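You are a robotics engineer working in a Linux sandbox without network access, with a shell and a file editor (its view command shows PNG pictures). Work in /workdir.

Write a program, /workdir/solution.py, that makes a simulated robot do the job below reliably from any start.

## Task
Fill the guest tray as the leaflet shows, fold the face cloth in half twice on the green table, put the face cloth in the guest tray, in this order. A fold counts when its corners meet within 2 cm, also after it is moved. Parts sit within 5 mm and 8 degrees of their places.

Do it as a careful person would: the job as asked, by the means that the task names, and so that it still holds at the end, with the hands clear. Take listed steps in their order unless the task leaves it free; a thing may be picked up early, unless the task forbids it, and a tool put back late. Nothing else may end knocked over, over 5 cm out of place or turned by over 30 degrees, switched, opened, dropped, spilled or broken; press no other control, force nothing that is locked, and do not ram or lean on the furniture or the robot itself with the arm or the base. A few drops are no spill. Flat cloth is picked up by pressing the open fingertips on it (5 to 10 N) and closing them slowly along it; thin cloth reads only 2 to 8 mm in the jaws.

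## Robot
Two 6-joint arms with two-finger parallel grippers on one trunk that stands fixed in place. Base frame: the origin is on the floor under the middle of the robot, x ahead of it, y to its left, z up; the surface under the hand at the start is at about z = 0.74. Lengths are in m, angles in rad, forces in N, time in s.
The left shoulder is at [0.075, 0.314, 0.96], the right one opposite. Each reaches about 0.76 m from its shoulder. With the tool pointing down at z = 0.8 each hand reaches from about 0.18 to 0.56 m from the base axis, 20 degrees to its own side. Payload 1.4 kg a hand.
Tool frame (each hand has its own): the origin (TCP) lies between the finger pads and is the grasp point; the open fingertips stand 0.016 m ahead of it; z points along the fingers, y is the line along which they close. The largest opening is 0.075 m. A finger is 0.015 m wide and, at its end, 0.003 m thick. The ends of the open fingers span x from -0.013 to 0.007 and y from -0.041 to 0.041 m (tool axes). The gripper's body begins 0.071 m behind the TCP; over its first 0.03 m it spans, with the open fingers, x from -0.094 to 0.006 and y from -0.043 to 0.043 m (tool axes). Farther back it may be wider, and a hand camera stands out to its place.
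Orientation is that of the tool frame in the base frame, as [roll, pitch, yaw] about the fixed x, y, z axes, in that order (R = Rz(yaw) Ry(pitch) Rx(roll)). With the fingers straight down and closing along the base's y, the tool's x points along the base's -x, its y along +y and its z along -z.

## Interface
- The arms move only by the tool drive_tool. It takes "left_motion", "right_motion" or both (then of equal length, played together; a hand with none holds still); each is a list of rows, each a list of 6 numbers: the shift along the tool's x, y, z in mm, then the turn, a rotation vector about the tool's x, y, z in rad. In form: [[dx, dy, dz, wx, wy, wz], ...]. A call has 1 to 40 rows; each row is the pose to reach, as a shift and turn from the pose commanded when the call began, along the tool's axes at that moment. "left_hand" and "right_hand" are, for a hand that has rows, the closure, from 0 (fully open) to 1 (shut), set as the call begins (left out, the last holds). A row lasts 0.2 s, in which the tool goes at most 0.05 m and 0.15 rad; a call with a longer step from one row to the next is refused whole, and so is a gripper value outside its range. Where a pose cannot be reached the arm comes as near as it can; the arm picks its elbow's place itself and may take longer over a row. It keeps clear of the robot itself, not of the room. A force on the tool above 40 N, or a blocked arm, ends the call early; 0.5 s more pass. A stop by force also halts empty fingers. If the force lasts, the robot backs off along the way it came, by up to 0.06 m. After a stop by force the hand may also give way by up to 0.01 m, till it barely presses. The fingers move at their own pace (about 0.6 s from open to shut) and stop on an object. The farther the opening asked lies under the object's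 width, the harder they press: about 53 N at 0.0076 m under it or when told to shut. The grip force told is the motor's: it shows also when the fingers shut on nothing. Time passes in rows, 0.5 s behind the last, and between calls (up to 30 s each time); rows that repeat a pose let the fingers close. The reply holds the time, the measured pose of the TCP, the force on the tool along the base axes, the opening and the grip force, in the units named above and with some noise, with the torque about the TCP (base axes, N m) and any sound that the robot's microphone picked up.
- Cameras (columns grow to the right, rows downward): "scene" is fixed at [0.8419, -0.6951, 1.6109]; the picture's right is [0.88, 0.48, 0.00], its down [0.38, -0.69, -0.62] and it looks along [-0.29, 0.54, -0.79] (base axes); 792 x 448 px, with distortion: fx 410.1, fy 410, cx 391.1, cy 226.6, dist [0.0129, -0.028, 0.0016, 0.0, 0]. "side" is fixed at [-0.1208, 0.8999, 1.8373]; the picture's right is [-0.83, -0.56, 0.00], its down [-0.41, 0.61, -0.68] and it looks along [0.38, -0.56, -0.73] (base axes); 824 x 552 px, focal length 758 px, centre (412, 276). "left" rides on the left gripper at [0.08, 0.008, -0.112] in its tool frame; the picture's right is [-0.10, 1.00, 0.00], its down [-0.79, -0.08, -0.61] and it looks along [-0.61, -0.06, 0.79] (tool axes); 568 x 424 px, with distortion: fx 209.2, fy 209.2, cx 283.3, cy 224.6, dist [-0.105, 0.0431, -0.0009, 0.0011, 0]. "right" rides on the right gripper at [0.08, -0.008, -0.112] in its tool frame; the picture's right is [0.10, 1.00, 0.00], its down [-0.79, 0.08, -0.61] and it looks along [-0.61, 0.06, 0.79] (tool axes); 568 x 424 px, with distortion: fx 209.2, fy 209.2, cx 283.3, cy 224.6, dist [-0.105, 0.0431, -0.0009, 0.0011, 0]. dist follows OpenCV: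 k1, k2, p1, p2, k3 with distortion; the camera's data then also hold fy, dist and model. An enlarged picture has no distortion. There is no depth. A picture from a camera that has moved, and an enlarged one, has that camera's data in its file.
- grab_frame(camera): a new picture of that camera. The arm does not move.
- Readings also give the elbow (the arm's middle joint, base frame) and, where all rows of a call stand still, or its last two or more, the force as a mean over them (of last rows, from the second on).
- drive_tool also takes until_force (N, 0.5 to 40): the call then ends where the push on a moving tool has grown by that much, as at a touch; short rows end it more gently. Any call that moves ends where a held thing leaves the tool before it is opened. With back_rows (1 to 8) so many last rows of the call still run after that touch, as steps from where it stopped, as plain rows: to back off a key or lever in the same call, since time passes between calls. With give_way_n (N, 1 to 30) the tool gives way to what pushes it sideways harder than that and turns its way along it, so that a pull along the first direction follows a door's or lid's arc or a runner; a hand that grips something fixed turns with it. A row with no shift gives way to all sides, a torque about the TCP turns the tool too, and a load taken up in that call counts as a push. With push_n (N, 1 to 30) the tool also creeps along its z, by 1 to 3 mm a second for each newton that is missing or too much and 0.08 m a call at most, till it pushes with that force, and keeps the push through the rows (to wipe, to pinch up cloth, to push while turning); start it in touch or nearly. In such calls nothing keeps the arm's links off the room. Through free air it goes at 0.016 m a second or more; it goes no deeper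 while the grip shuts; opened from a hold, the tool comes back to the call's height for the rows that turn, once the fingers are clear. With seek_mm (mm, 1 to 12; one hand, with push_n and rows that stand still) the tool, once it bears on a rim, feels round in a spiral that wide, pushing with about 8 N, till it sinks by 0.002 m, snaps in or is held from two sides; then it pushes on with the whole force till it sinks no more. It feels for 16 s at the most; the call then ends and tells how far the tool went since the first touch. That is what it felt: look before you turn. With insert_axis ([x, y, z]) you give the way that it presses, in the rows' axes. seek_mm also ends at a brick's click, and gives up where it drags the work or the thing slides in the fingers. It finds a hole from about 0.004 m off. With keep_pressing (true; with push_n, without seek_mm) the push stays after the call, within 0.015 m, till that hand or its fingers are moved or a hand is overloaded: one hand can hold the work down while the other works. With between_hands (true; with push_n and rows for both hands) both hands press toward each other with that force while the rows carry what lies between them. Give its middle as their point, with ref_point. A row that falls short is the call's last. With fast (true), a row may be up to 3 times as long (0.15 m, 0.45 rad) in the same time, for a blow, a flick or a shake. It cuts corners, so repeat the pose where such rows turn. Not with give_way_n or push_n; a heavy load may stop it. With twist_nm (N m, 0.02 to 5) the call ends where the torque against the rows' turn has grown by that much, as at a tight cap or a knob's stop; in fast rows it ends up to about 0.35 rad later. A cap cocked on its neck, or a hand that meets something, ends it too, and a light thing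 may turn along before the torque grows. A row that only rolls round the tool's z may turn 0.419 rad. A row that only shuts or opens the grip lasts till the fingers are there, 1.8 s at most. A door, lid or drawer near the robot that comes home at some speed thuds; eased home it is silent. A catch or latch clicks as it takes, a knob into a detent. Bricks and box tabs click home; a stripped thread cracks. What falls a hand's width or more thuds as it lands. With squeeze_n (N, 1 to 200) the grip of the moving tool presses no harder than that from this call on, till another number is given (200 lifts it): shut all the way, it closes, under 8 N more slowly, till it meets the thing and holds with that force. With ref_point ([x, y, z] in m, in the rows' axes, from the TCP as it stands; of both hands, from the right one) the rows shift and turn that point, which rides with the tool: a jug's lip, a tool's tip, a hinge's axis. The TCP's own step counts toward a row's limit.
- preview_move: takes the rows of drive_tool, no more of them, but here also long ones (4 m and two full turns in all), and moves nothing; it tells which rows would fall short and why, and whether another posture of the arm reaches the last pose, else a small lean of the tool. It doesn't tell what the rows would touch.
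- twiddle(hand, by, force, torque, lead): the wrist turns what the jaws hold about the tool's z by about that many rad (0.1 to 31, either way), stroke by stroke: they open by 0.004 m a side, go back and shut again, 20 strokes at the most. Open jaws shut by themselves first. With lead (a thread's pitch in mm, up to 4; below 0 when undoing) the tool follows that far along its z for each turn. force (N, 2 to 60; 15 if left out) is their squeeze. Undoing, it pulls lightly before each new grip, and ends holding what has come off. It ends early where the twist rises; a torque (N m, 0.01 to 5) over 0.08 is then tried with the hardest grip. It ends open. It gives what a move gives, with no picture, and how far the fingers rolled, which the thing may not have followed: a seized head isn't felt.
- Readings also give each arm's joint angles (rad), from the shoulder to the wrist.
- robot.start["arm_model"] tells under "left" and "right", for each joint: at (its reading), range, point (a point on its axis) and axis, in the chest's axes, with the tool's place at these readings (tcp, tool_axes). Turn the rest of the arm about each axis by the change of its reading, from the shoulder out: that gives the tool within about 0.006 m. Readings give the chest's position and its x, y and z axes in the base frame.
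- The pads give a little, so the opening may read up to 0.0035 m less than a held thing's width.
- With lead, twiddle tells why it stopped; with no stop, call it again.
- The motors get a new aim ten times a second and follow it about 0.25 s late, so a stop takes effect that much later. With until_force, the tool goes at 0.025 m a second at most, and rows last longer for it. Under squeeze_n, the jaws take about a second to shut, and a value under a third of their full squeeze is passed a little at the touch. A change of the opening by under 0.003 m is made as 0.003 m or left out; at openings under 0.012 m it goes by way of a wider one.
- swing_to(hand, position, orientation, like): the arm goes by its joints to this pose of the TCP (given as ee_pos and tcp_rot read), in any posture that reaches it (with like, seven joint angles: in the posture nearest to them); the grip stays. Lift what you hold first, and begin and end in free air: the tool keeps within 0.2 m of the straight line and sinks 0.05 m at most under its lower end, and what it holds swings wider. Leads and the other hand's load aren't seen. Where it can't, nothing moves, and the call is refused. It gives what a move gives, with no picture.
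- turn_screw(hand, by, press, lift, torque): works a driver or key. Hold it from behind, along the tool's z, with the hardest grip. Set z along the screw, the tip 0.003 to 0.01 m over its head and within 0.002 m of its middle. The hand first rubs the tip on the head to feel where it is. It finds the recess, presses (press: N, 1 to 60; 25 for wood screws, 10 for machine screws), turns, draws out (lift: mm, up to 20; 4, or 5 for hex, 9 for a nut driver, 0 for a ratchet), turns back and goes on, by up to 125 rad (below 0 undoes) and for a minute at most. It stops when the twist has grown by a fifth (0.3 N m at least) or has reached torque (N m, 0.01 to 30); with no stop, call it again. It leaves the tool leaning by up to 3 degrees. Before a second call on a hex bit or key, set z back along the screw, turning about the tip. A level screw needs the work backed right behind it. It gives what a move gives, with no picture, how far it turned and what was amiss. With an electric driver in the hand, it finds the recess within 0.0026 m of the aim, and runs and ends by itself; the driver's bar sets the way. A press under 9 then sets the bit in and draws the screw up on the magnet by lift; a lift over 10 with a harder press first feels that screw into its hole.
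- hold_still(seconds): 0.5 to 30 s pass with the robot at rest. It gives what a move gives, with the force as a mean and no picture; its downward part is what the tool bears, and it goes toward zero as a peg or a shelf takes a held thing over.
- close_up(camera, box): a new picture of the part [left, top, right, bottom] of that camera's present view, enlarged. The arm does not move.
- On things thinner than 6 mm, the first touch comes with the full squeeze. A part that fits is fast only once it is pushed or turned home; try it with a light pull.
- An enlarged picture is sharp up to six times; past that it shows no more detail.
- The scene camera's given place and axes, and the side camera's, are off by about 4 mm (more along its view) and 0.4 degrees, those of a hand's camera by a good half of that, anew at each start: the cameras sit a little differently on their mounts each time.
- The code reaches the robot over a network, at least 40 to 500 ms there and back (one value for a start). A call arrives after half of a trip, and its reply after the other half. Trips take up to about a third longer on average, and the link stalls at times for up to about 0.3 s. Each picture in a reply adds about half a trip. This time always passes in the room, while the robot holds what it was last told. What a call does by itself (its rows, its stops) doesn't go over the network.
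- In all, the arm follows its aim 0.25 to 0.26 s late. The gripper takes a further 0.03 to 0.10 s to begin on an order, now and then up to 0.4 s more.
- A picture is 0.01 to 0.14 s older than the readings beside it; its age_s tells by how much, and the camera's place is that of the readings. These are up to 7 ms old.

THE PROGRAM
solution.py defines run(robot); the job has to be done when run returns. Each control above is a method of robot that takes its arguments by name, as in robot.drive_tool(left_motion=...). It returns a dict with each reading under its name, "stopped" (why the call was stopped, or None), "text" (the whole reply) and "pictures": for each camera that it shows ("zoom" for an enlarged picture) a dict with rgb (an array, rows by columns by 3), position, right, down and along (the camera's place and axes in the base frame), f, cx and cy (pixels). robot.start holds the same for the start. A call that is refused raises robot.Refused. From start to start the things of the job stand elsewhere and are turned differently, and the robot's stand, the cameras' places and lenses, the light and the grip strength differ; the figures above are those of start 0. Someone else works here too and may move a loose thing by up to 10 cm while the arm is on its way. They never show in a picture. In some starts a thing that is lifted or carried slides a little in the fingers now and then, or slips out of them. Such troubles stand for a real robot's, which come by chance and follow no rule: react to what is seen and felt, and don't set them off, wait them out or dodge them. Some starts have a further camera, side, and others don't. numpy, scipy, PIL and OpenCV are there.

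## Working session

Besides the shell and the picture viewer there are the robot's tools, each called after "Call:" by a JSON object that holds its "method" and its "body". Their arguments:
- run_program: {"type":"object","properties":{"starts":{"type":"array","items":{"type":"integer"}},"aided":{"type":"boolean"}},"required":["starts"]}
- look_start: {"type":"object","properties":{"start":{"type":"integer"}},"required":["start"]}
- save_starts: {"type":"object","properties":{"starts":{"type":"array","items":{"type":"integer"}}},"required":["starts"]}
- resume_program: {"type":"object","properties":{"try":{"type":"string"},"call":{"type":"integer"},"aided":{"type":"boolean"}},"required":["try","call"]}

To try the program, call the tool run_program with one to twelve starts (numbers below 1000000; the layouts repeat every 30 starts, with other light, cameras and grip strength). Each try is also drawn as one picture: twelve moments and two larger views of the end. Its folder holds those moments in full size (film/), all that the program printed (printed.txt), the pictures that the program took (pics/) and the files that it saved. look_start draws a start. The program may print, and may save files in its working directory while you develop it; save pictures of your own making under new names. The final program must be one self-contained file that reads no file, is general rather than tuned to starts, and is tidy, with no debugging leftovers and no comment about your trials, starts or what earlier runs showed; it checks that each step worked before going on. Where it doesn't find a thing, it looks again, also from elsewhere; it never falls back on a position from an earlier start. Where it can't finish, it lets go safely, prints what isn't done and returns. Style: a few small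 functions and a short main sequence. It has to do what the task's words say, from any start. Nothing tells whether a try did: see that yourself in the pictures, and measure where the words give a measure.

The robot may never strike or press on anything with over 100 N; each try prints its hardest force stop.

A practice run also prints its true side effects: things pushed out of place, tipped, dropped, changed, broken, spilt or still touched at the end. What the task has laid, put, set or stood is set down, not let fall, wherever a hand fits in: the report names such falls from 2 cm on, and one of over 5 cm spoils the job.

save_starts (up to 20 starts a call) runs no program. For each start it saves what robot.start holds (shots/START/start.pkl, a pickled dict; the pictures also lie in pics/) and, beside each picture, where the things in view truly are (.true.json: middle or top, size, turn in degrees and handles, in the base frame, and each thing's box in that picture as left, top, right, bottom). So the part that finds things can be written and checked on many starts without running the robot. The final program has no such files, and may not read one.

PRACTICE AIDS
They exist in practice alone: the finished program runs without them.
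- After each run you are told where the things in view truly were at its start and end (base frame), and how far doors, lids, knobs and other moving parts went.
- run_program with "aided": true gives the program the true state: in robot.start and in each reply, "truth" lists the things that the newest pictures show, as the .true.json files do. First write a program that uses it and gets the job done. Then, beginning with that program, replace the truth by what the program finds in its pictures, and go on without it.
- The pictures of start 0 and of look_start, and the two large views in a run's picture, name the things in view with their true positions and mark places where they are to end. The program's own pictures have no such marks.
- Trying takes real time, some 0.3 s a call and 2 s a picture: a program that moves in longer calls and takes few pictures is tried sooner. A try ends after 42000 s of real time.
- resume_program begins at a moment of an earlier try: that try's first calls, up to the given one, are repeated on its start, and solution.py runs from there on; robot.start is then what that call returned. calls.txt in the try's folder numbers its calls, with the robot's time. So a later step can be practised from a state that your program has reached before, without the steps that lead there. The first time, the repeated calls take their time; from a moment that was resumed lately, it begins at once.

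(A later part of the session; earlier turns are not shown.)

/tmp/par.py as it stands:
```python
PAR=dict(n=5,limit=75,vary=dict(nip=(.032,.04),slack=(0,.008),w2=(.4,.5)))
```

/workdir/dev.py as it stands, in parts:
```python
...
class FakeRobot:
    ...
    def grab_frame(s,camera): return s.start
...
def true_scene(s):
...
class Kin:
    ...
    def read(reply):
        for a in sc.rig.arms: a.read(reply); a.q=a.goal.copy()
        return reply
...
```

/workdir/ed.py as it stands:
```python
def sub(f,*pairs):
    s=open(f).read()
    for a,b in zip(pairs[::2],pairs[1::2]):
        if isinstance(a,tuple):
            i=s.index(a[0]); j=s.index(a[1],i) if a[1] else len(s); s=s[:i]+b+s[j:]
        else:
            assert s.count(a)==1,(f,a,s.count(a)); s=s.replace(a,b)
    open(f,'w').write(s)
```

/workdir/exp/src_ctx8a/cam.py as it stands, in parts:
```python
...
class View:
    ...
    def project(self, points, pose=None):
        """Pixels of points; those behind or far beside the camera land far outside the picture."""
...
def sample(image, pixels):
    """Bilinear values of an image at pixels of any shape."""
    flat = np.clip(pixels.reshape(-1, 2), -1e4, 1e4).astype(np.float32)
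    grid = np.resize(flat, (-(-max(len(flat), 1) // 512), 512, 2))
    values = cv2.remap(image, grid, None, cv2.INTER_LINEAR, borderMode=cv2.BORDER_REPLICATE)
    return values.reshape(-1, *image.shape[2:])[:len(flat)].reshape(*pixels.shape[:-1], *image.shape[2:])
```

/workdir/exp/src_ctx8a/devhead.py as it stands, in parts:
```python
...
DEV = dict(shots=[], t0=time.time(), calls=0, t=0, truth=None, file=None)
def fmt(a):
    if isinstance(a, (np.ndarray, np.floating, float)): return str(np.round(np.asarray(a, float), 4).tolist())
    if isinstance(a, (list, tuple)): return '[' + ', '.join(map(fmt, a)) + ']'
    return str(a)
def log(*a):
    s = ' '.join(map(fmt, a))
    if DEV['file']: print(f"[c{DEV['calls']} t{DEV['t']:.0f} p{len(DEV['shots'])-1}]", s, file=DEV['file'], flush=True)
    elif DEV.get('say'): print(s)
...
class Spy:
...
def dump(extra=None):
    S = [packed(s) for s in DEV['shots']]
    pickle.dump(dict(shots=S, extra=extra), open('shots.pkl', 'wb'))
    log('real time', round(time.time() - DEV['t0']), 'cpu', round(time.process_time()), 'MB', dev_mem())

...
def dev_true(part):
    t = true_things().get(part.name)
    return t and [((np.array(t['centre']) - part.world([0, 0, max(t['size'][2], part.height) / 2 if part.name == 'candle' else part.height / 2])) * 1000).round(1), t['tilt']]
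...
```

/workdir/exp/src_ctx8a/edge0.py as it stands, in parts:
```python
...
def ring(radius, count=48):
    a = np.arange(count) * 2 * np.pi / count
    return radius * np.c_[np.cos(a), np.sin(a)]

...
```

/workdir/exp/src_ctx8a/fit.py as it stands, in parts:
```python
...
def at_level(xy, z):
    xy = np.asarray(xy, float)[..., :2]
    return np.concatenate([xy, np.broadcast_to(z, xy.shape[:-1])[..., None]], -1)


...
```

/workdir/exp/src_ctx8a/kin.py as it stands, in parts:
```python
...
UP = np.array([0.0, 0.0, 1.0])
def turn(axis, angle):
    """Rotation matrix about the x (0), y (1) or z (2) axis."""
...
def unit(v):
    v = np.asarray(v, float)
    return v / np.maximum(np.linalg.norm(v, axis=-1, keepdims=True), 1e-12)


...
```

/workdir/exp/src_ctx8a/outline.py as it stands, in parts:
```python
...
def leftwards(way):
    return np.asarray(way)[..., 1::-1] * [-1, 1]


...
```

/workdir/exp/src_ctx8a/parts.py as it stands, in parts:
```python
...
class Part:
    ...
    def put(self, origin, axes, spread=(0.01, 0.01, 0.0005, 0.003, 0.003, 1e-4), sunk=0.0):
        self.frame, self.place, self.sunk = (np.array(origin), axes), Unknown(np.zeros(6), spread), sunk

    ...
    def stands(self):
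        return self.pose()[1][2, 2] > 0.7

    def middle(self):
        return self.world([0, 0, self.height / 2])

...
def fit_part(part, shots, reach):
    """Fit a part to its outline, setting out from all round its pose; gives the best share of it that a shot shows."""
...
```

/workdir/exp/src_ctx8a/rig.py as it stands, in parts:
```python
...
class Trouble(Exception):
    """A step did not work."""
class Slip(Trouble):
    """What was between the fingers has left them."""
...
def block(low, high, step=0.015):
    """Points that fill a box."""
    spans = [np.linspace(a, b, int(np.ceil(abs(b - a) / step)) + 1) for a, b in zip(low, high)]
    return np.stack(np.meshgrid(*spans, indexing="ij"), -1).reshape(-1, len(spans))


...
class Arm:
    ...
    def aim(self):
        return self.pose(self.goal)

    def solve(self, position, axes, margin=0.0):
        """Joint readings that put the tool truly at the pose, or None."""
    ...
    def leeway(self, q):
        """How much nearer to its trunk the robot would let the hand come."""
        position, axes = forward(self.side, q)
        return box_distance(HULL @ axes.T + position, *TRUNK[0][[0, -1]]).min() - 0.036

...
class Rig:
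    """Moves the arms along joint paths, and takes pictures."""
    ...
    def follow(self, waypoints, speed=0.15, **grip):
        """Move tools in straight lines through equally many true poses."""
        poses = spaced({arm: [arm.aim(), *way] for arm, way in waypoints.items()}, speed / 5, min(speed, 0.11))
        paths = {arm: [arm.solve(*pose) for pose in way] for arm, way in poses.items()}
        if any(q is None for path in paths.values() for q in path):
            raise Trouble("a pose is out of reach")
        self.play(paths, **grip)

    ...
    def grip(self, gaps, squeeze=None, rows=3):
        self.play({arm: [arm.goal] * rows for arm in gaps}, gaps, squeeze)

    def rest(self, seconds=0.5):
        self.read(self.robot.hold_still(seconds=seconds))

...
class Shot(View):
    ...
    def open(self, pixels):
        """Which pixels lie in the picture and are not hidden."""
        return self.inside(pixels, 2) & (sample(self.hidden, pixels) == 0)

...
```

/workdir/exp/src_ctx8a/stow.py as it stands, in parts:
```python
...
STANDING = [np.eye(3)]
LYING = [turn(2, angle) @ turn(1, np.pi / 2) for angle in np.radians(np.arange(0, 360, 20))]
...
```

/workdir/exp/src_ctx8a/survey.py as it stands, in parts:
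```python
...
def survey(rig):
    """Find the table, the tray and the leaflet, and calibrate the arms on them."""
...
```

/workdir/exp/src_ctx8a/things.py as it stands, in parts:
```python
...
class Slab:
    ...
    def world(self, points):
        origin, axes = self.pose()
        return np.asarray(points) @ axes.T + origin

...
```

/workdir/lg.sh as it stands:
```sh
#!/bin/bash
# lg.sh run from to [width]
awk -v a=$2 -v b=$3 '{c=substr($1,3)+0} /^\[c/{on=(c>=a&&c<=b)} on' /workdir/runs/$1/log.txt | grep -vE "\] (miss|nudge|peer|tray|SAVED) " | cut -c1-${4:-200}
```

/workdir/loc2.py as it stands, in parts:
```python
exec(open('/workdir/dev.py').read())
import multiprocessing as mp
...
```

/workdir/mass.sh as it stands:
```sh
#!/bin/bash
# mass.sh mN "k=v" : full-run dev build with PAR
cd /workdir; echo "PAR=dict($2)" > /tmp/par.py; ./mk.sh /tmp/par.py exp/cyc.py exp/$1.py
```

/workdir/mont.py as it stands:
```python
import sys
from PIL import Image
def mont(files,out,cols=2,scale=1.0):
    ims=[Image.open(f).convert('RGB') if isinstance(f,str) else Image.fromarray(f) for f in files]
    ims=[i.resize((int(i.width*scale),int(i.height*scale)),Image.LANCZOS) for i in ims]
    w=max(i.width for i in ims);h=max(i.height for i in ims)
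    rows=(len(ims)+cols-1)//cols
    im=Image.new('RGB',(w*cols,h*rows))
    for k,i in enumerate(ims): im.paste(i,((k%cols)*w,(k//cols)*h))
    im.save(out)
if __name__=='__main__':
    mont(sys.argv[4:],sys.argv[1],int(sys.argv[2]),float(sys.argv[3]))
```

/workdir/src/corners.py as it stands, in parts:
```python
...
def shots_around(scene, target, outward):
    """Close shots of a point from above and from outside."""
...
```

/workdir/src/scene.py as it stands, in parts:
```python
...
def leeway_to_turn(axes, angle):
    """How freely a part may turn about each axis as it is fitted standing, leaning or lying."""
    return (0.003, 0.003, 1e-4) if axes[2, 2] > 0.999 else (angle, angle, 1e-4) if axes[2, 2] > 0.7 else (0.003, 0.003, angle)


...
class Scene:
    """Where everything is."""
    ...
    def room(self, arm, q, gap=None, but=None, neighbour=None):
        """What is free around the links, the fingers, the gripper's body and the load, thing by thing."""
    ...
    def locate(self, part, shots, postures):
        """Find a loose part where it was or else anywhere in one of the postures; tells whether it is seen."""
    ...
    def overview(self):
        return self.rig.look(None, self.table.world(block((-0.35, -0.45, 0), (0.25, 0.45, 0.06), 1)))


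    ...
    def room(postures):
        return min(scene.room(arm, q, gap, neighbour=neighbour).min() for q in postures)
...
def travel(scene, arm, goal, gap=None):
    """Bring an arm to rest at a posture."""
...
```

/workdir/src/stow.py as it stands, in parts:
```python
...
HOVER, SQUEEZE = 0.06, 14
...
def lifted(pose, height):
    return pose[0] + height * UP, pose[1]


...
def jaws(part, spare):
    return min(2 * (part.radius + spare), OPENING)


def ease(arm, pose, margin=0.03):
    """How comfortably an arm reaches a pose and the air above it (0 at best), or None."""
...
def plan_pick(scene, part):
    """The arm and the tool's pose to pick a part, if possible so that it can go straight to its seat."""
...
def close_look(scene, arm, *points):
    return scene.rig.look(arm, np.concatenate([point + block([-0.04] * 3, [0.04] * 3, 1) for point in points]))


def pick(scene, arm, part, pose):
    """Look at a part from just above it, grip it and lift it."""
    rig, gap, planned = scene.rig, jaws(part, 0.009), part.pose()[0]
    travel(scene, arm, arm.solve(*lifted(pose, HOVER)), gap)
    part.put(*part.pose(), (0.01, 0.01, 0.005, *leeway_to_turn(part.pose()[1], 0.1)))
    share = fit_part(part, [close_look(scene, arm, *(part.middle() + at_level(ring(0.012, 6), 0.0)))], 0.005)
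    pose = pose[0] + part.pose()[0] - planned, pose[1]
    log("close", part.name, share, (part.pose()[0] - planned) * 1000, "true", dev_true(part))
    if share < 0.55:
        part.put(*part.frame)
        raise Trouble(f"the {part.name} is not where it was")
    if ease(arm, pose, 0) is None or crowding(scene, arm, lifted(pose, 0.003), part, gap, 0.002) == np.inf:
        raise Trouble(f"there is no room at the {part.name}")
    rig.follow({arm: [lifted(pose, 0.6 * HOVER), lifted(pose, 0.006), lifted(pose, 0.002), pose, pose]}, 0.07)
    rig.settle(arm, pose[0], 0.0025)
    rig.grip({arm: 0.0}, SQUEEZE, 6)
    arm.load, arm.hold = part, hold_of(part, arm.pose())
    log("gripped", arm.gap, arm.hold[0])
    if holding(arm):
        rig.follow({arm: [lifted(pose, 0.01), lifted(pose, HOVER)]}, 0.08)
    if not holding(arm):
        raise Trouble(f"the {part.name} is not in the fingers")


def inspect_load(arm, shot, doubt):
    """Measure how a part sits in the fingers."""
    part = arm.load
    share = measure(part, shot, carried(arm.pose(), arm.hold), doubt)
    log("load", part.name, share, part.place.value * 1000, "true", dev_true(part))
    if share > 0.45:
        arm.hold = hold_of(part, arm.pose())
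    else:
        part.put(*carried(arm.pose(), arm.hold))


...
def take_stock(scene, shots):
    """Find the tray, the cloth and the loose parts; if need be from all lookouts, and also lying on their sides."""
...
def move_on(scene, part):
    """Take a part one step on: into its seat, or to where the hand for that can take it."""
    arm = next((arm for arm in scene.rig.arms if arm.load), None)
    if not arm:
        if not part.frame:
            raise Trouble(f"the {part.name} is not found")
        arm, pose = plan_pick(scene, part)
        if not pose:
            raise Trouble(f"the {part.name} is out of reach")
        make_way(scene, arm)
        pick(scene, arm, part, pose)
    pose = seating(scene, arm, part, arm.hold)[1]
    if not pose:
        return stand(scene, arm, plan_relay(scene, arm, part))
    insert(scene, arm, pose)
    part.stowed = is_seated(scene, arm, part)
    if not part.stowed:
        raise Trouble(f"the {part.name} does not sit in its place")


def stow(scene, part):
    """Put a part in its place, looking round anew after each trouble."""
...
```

View /workdir/v/s.png

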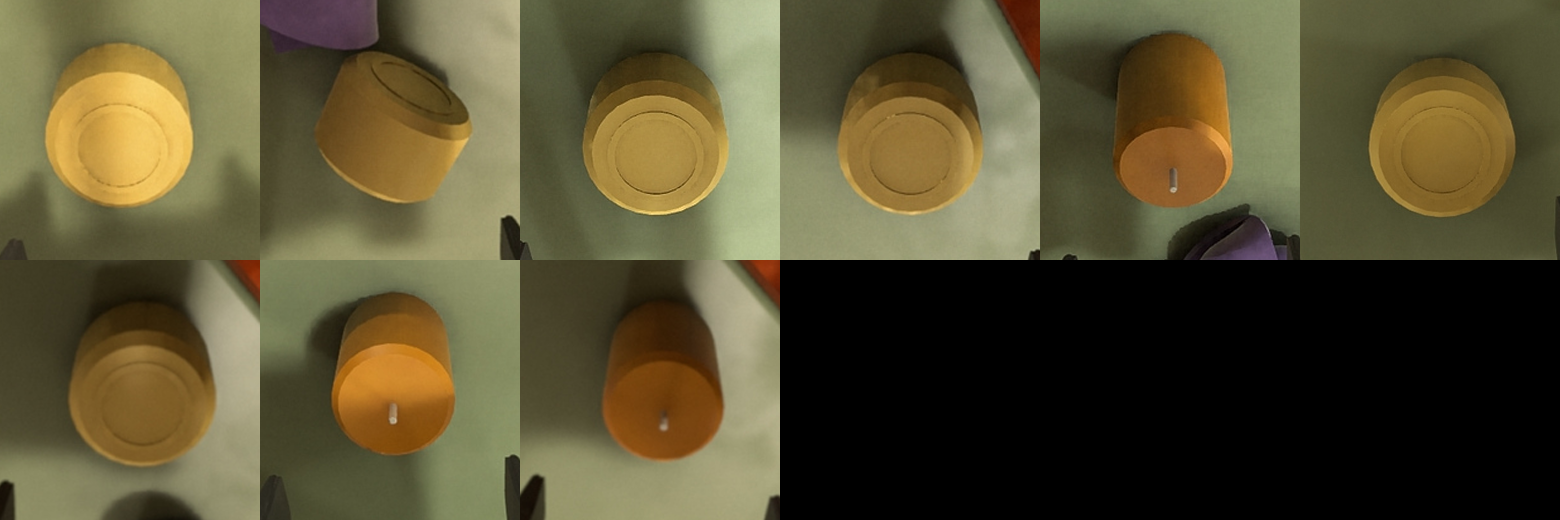

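```bash
cd /workdir && for f in $(grep -l "seated balm" runs/*/log.txt) runs/061_start0/log.txt; do echo $f; done | wc -l; for f in runs/*/log.txt; do awk -v f=$f '/SAVED|TUNE/{exit} / pick /{p=$5" "$6} /gripped/{g=$5} />> stopped|not in the fingers/{print f,$1,p,g,substr($0,index($0,"]")+1,70); w=p} w&&/locate/&&index(w,$5){print "     ",$0; w=""}' $f; done | cut -c1-170 | head -40
```

```text
35
runs/011_start8/log.txt [c109 soap right 0.0414    >> stopped in row 5 (right hand): the held thing left the tool; the
      [c128 t250 p40] locate soap 1.6337 [0.35, -0.0265, 0.7403]
runs/011_start8/log.txt [c197 balm left 0.0  TROUBLE the balm is not in the fingers
      [c215 t428 p67] locate balm 1.5759 [0.526, 0.1466, 0.74]
runs/011_start8/log.txt [c222 balm left 0.0  TROUBLE the balm is not in the fingers
      [c240 t478 p76] locate balm 1.5858 [0.5258, 0.1464, 0.7403]
runs/011_start8/log.txt [c247 balm left 0.0  TROUBLE the balm is not in the fingers
      [c265 t528 p85] locate balm 1.5765 [0.5261, 0.1459, 0.7402]
runs/024_start0/log.txt [c312      >> stopped in row 5 (left hand): the arm was blocked (forearm on so
runs/031_start0/log.txt [c357      >> stopped in row 6 (left hand): the force on the tool passed its l
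runs/037_start0/log.txt [c195    TROUBLE the cloth is not in the fingers
runs/050_start10/log.txt [c66 dish left 0.0002  TROUBLE the dish is not in the fingers
      [c84 t151 p28] locate dish 1.7736 [0.6473, 0.3812, 0.74] [-0.0027, -0.003, 1.0] [0.65, 0.381, 0.751]
runs/050_start13/log.txt [c187 balm left 0.0148    >> stopped in row 1 (left hand): the held thing left the tool; the 
      [c204 t403 p52] locate balm 1.2957 [0.3582, 0.3091, 0.7394] [0.0002, 0.0024, 1.0] [0.36, 0.309, 0.773]
runs/050_start14/log.txt [c228 pot right 0.0419    >> stopped in row 3 (right hand): the arm was blocked (arm near the
runs/050_start16/log.txt [c67 dish left 0.0555    >> stopped in row 5 (left hand): the held thing left the tool; the 
      [c86 t182 p28] locate dish 1.7076 [0.4394, 0.4331, 0.7404] [-0.0038, -0.0011, 1.0] [0.442, 0.438, 0.751]
runs/050_start8/log.txt [c67 dish left 0.054    >> stopped in row 6 (left hand): the held thing left the tool; the 
      [c86 t158 p28] locate dish 1.7676 [0.6499, 0.1632, 0.7411] [-0.0046, -0.0013, 1.0] [0.652, 0.161, 0.751]
runs/050_start8/log.txt [c107 dish right 0.0555    >> stopped in row 1 (right hand): the held thing left the tool; the
      [c124 t245 p38] locate dish 1.7898 [0.3657, -0.0314, 0.7396] [0.0008, 0.0002, 1.0] [0.368, -0.033, 0.751]
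runs/050_start8/log.txt [c130 dish right 0.0551    >> stopped in row 1 (right hand): the held thing left the tool; the
      [c149 t297 p46] locate dish 1.7824 [0.3676, -0.0289, 0.7397] [-0.0001, -0.0018, 1.0] [0.37, -0.031, 0.751]
runs/061_start0/log.txt [c96 soap left 0.0415    >> stopped in row 6 (left hand): the held thing left the tool; the 
      [c113 t220 p34] locate soap 1.4532 [0.5279, 0.2154, 0.741] [-0.0002, 0.0008, 1.0] [0.527, 0.215, 0.762]
runs/061_start28/log.txt [c79 dish right 0.0  TROUBLE the dish is not in the fingers
      [c97 t183 p30] locate dish 1.7874 [0.2733, 0.0676, 0.7403] [-0.0001, -0.0014, 1.0] [0.273, 0.068, 0.751]
```

```bash
cd /workdir && python3 - <<'E'
from ed import sub
sub('src/stow.py',
('    rig, gap, planned = scene.rig, jaws(part, 0.009), part.pose()[0]','    if ease(arm, pose, 0) is None or crowding'),
'''    rig, gap, planned = scene.rig, jaws(part, 0.009), part.world(part.grip * UP)
    travel(scene, arm, arm.solve(*lifted(pose, HOVER)), gap)
    part.put(*part.pose(), (0.01, 0.01, 0.005, *leeway_to_turn(part.pose()[1], 0.1)))
    shot = close_look(scene, arm, *(part.middle() + at_level(ring(0.012, 6), 0.0)))
    share = fit_part(part, [shot], 0.005)
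    pose = pose[0] + part.world(part.grip * UP) - planned, pose[1]
    log("close", part.name, share, (part.world(part.grip * UP) - planned) * 1000, "true", dev_true(part))
    if share < 0.55:
        part.frame = None
        scene.locate(part, [shot], STANDING + LYING)
        raise Trouble(f"the {part.name} is not as it was")
''',
'def inspect_load(',
'''def tell_top_from_foot(scene, part):
    """Take that end of a lying part of one colour for its top which shows more detail: a stamp or a wick."""
    origin, axes = part.pose()
    shots = sorted(shots_around(scene, part.middle(), leftwards(axes[:, 2])), key=lambda shot: shot.position @ axes[:, 2])
    face = block((-1, -1), (1, 1), 0.1) * 0.5 * part.radius
    foot, top = [np.abs(sample(cv2.Laplacian(np.sqrt(shot.smooth), -1), shot.project(part.world(at_level(face, height))))).std()
                 for shot, height in ((shots[0], 0.0), (shots[-1], part.height))]
    log("ends", foot, top, axes[:, 2], [unit(shot.position - part.middle()) @ axes[:, 2] for shot in shots])
    if foot > top:
        part.put(origin + part.height * axes[:, 2], turn(2, np.pi) @ axes)


def inspect_load(''',
'''        arm, pose = plan_pick(scene, part)
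''','''        if part.head is part.foot and not part.stands():
            tell_top_from_foot(scene, part)
        arm, pose = plan_pick(scene, part)
''')
E
cat > exp/m2.py <<'E'
def run(robot):
    global pick
    rig=Rig(Spy(robot)); scene=None; DEV['note']='E'; plain=pick
    def victim(scene,arm,part,pose):
        plain(scene,arm,part,pose)
        if part.name not in todo: return
        for a in (1.2,-1.2,1,-1,.85,-.85):
            o,R=arm.aim(); P=(o-.025*UP,R@turn(1,a)); q=arm.solve(*P)
            if q is not None and scene.room(arm,q).min()>0:
                todo.remove(part.name); rig.follow({arm:[(o,P[1]),P,P]}); rig.grip({arm:.075}); rig.rest(2); log('SABOTAGE',part.name,a); raise Slip('test')
    pick=victim
    try:
        table,tray,leaflet,shots=survey(rig)
        scene=Scene(rig,table,tray,leaflet); todo=list(PAR['who'])
        for s in shots: s.screen=leaflet
        take_stock(scene,[scene.overview(),shots[2],shots[4],shots[9],shots[11],shots[17]])
        for p in scene.parts:
            try: stow(scene,p)
            except Trouble as t: log('FAILED',t); print(t)
    except Exception:
        log(traceback.format_exc()); print(traceback.format_exc()[-200:])
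    finally:
        dump(scene and dict(table=scene.table.place.value,tray=scene.tray.place.value,leaflet=scene.leaflet.place.value))
E
./mass.sh m2 "who=('soap','pot','candle','balm')"
```

```text
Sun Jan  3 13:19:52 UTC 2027
```

Call:
{"method": "run_program", "body": {"starts": [0,9,17,22], "aided": true}}

```text
start 0: the program ran to its end; ended at 1130 s after 597 calls; force stops 0; side effects: none; picture: runs/062_start0/film.png
truly, at the start (base frame, m): guest tray middle [0.494, -0.181, 0.753], turned 104.0 degrees; round soap dish middle [0.315, 0.438, 0.751], turned 122.0 degrees; round honey soap middle [0.547, 0.342, 0.754], turned -68.0 degrees; hand salve pot middle [0.645, 0.225, 0.761], turned -125.0 degrees; votive candle middle [0.38, 0.326, 0.765], turned -129.0 degrees; lip balm tube middle [0.373, 0.241, 0.773], turned -109.0 degrees; face cloth middle [0.483, 0.064, 0.763], its own corners [[0.505, 0.058, 0.743], [0.509, -0.043, 0.747], [0.458, 0.081, 0.798], [0.541, 0.178, 0.743]], 24% lying open; green table top [0.61, 0.05, 0.74], turned -90.0 degrees; guest tray top [0.545, -0.169, 0.746], turned 104.0 degrees
truly, at the end (base frame, m): guest tray middle [0.494, -0.182, 0.753], turned 104.0 degrees; round soap dish middle [0.412, -0.264, 0.757], turned -44.0 degrees; round honey soap middle [0.414, -0.263, 0.766], turned -80.0 degrees; hand salve pot middle [0.369, -0.193, 0.767], turned -138.0 degrees; votive candle middle [0.407, 0.331, 0.758], turned -92.0 degrees; lip balm tube middle [0.357, 0.248, 0.748], turned -100.0 degrees; face cloth middle [0.483, 0.064, 0.763], its own corners [[0.505, 0.058, 0.743], [0.509, -0.043, 0.747], [0.458, 0.081, 0.798], [0.541, 0.178, 0.743]], 24% lying open; green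 table top [0.61, 0.05, 0.74], turned -90.0 degrees; guest tray top [0.545, -0.169, 0.746], turned 104.0 degrees
the candle is out of reach
the balm is out of reach

start 9: the program ran to its end; ended at 1709 s after 796 calls; force stops 0; side effects: none; picture: runs/062_start9/film.png
truly, at the start (base frame, m): guest tray middle [0.431, -0.243, 0.753], turned 40.0 degrees; round soap dish middle [0.551, 0.252, 0.751], turned 174.0 degrees; round honey soap middle [0.528, 0.135, 0.754], turned 46.0 degrees; hand salve pot middle [0.621, 0.37, 0.761], turned -19.0 degrees; votive candle middle [0.476, 0.332, 0.765], turned -98.0 degrees; lip balm tube middle [0.415, 0.324, 0.773], turned -60.0 degrees; face cloth middle [0.439, 0.059, 0.761], its own corners [[0.457, 0.05, 0.743], [0.485, -0.04, 0.751], [0.476, -0.039, 0.771], [0.479, 0.194, 0.743]], 26% lying open; green table top [0.56, 0.0, 0.74], turned -90.0 degrees; guest tray top [0.465, -0.282, 0.746], turned 40.0 degrees
truly, at the end (base frame, m): guest tray middle [0.429, -0.244, 0.753], turned 41.0 degrees; round soap dish middle [0.32, -0.205, 0.757], turned 174.0 degrees; round honey soap middle [0.321, -0.204, 0.766], turned -44.0 degrees; hand salve pot middle [0.365, -0.137, 0.767], turned -89.0 degrees; votive candle middle [0.471, 0.328, 0.757], turned -92.0 degrees; lip balm tube middle [0.379, 0.318, 0.748], turned -79.0 degrees; face cloth middle [0.439, 0.059, 0.761], its own corners [[0.457, 0.05, 0.743], [0.485, -0.04, 0.751], [0.476, -0.039, 0.771], [0.479, 0.194, 0.743]], 26% lying open; green table top [0.56, 0.0, 0.74], turned -90.0 degrees; guest tray top [0.463, -0.283, 0.746], turned 41.0 degrees
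the candle is out of reach
the balm is not found

start 17: the program ran to its end; ended at 813 s after 360 calls; force stops 0; side effects: none; picture: runs/062_start17/film.png
truly, at the start (base frame, m): guest tray middle [0.523, -0.219, 0.753], turned -90.0 degrees; round soap dish middle [0.593, 0.296, 0.751], turned 15.0 degrees; round honey soap middle [0.385, 0.279, 0.754], turned 99.0 degrees; hand salve pot middle [0.369, 0.08, 0.761], turned -31.0 degrees; votive candle middle [0.668, -0.023, 0.765], turned -54.0 degrees; lip balm tube middle [0.439, 0.155, 0.773], turned -87.0 degrees; face cloth middle [0.502, 0.053, 0.763], its own corners [[0.528, 0.051, 0.743], [0.575, -0.027, 0.753], [0.569, -0.027, 0.772], [0.501, 0.191, 0.743]], 25% lying open; green table top [0.66, -0.05, 0.74], turned -90.0 degrees; guest tray top [0.471, -0.22, 0.746], turned -90.0 degrees
truly, at the end (base frame, m): guest tray middle [0.524, -0.22, 0.753], turned -90.0 degrees; round soap dish middle [0.625, -0.162, 0.757], turned 142.0 degrees; round honey soap middle [0.625, -0.16, 0.766], turned 30.0 degrees; hand salve pot middle [0.649, -0.241, 0.767], turned -72.0 degrees; votive candle middle [0.464, -0.436, 0.758], turned -110.0 degrees; lip balm tube middle [0.593, -0.227, 0.779], turned -137.0 degrees; face cloth middle [0.502, 0.053, 0.763], its own corners [[0.528, 0.051, 0.743], [0.575, -0.027, 0.753], [0.569, -0.027, 0.772], [0.501, 0.191, 0.743]], 25% lying open; green table top [0.66, -0.05, 0.74], turned -90.0 degrees; guest tray top [0.472, -0.22, 0.746], turned -90.0 degrees; guest tray leaflet middle [0.879, 0.0, 0.873], turned -90.0 degrees
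the candle is out of reach

start 22: the program ran to its end; ended at 4485 s after 1634 calls; force stops 0; side effects: guest dish on the floor; guest soap on the floor; guest candle on the floor; picture: runs/062_start22/film.png
truly, at the start (base frame, m): guest tray middle [0.474, -0.166, 0.753], turned -91.0 degrees; round soap dish middle [0.622, 0.175, 0.751], turned 60.0 degrees; round honey soap middle [0.588, 0.367, 0.754], turned 126.0 degrees; hand salve pot middle [0.747, 0.36, 0.761], turned 142.0 degrees; votive candle middle [0.4, 0.172, 0.765], turned -47.0 degrees; lip balm tube middle [0.494, 0.341, 0.773], turned -94.0 degrees; face cloth middle [0.489, 0.059, 0.761], its own corners [[0.507, 0.05, 0.743], [0.535, -0.039, 0.751], [0.526, -0.039, 0.771], [0.529, 0.194, 0.743]], 26% lying open; green table top [0.61, 0.0, 0.74], turned -90.0 degrees; guest tray top [0.422, -0.165, 0.746], turned -91.0 degrees
truly, at the end (base frame, m): 
the dish is out of reach
the load has slipped
the pot is out of reach
the load has slipped
the balm is out of reach
```

```bash
cd /workdir; ./lg.sh 062_start22 0 135 190 | head -50
```

```text
[c61 t109 p19] coarse 0.6597
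[c61 t109 p19] coarse 0.779
[c61 t109 p19] calibration 0.7868
[c61 t109 p19] calibration 0.8257
[c62 t109 p20] locate dish 1.8476 [0.6288, 0.1747, 0.74] [-0.003, 0.0015, 1.0] [0.622, 0.175, 0.751]
[c62 t109 p20] locate soap 1.7107 [0.5943, 0.367, 0.7405] [-0.0002, 0.0001, 1.0] [0.588, 0.367, 0.754]
[c62 t109 p20] locate pot 1.6949 [0.7531, 0.3595, 0.7399] [0.0003, 0.0005, 1.0] [0.747, 0.36, 0.761]
[c62 t109 p20] locate candle 1.6912 [0.4059, 0.1719, 0.7389] [-0.001, 0.0025, 1.0] [0.4, 0.172, 0.765]
[c62 t109 p20] locate balm 1.6905 [0.5004, 0.3415, 0.7402] [-0.0001, -0.0017, 1.0] [0.494, 0.341, 0.773]
[c62 t109 p20] stock True []
[c62 t109 p20] pick dish left -2.5231 -2.152
[c64 t140 p21] close dish 0.9574 [-2.9904, -1.7257, 4.1698] true [[-3.8, 2.0, -4.1], 0]
[c68 t150 p21] gripped 0.0543 [-0.0052, 0.0, 0.0248]
[c69 t153 p21]   >> stopped in row 6 (left hand): the held thing left the tool; the commanded pose is now the measured one
[c69 t153 p21] STOPPED stopped in row 6 (left hand): the held thing left the tool; the commanded pose is now the measured one []
[c70 t154 p21] TROUBLE the load has slipped
[c88 t194 p28] locate dish 1.819 [0.6234, 0.1748, 0.7418] [-0.0073, 0.001, 1.0] [0.618, 0.175, 0.751]
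[c88 t194 p28] locate soap 1.7005 [0.5936, 0.3671, 0.7401] [-0.0002, -0.0001, 1.0] [0.588, 0.367, 0.754]
[c88 t194 p28] locate pot 1.7259 [0.7534, 0.3599, 0.7395] [0.0009, 0.0007, 1.0] [0.747, 0.36, 0.761]
[c88 t194 p28] locate candle 1.6814 [0.4054, 0.1715, 0.7387] [-0.001, 0.005, 1.0] [0.4, 0.172, 0.765]
[c88 t194 p28] locate balm 1.6671 [0.5001, 0.3416, 0.7399] [-0.0007, -0.0024, 1.0] [0.494, 0.341, 0.773]
[c88 t194 p28] stock True []
[c88 t194 p28] pick dish left -2.4295 -2.1504
[c90 t205 p29] close dish 1.0 [0.6609, 0.3706, 1.1428] true [[-6.0, -0.2, -2.9], 0]
[c93 t213 p29] gripped 0.0543 [-0.0087, 0.0, 0.0185]
[c94 t215 p29] relay -1.6295 [0.3012, 0.016, 0.7585]
[c96 t224 p30] load dish 0.6421 [-0.1032, 1.281, -1.8934, -1.392, 19.008, -0.0] true [[-5.4, 0.3, -0.2], 2]
[c97 t228 p30] stood [-1.4447, 2.6057, -0.2319]
[c99 t231 p30] pick dish right -1.2981 -2.1504
[c102 t244 p31] close dish 0.9645 [0.3154, 1.879, 0.4596] true [[-7.1, 0.7, -0.5], 0]
[c107 t259 p31] gripped 0.0059 [-0.0052, 0.0, 0.0242]
[c107 t259 p31] TROUBLE the dish is not in the fingers
[c125 t301 p38] locate dish 1.6834 [0.287, 0.0257, 0.7399] [-0.0007, 0.0008, 1.0] [0.28, 0.027, 0.751]
[c125 t301 p38] locate soap 1.5577 [0.5942, 0.367, 0.7398] [-0.0003, -0.0003, 1.0] [0.588, 0.367, 0.754]
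[c125 t301 p38] locate pot 1.7413 [0.753, 0.3596, 0.7396] [0.0015, 0.0011, 1.0] [0.747, 0.36, 0.761]
[c125 t301 p38] locate candle 1.6815 [0.4058, 0.1715, 0.7384] [-0.0019, 0.0069, 1.0] [0.4, 0.172, 0.765]
[c125 t301 p38] locate balm 1.6721 [0.5004, 0.3415, 0.7396] [-0.0008, -0.0041, 1.0] [0.494, 0.341, 0.773]
[c125 t301 p38] stock True []
[c125 t301 p38] pick dish right -1.2999 -2.1493
[c127 t312 p39] close dish 0.9433 [0.1111, 1.9314, 0.2532] true [[-7.1, -0.6, -0.2], 0]
[c132 t326 p39] gripped 0.0057 [-0.0061, 0.0, 0.0246]
[c132 t326 p39] TROUBLE the dish is not in the fingers
[c135 t332 p39]   >> heard: thud
```

View /workdir/runs/062_start22/film.png

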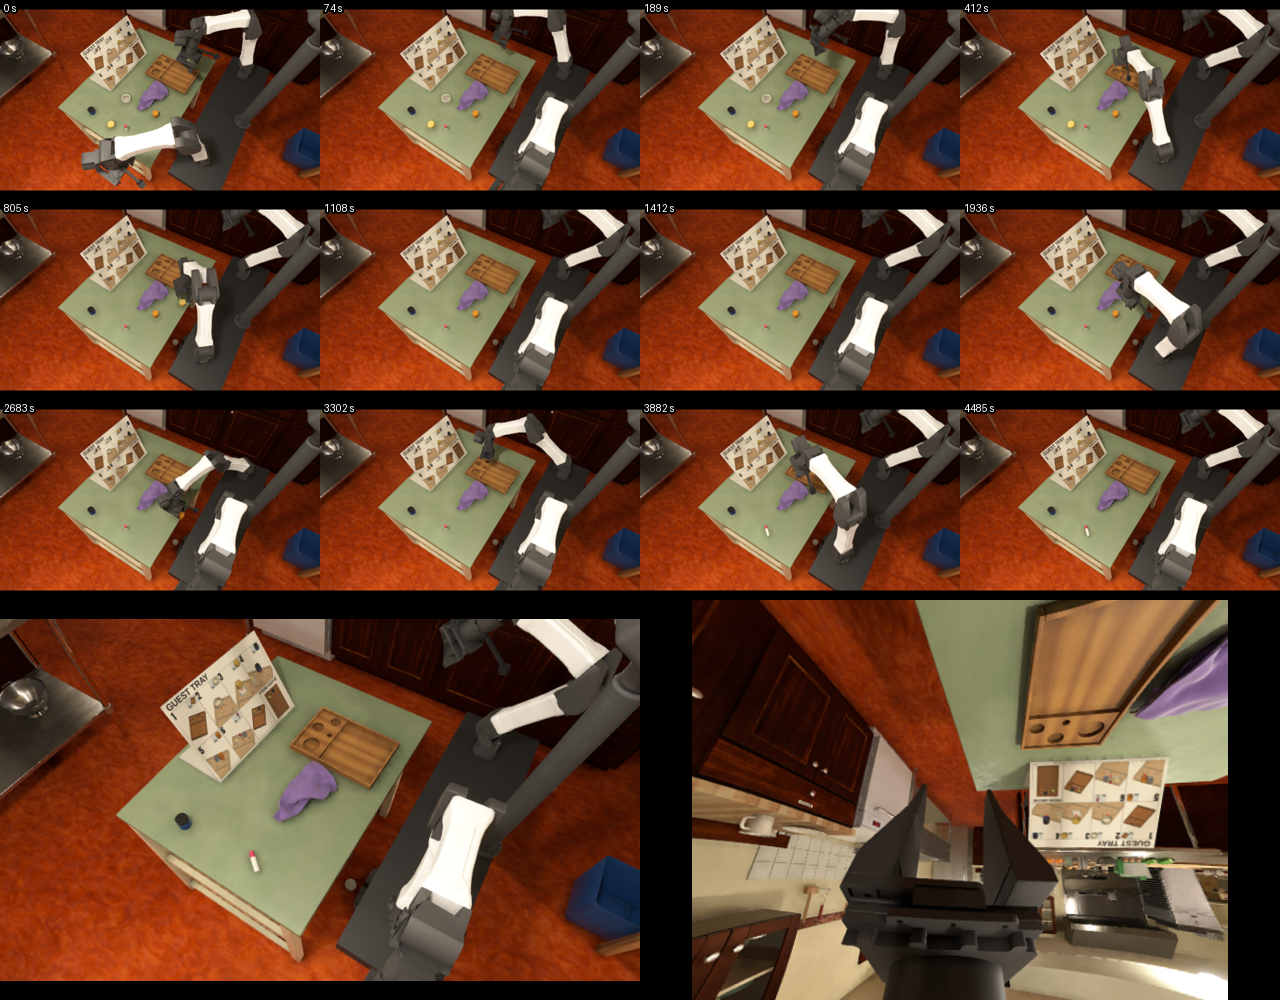

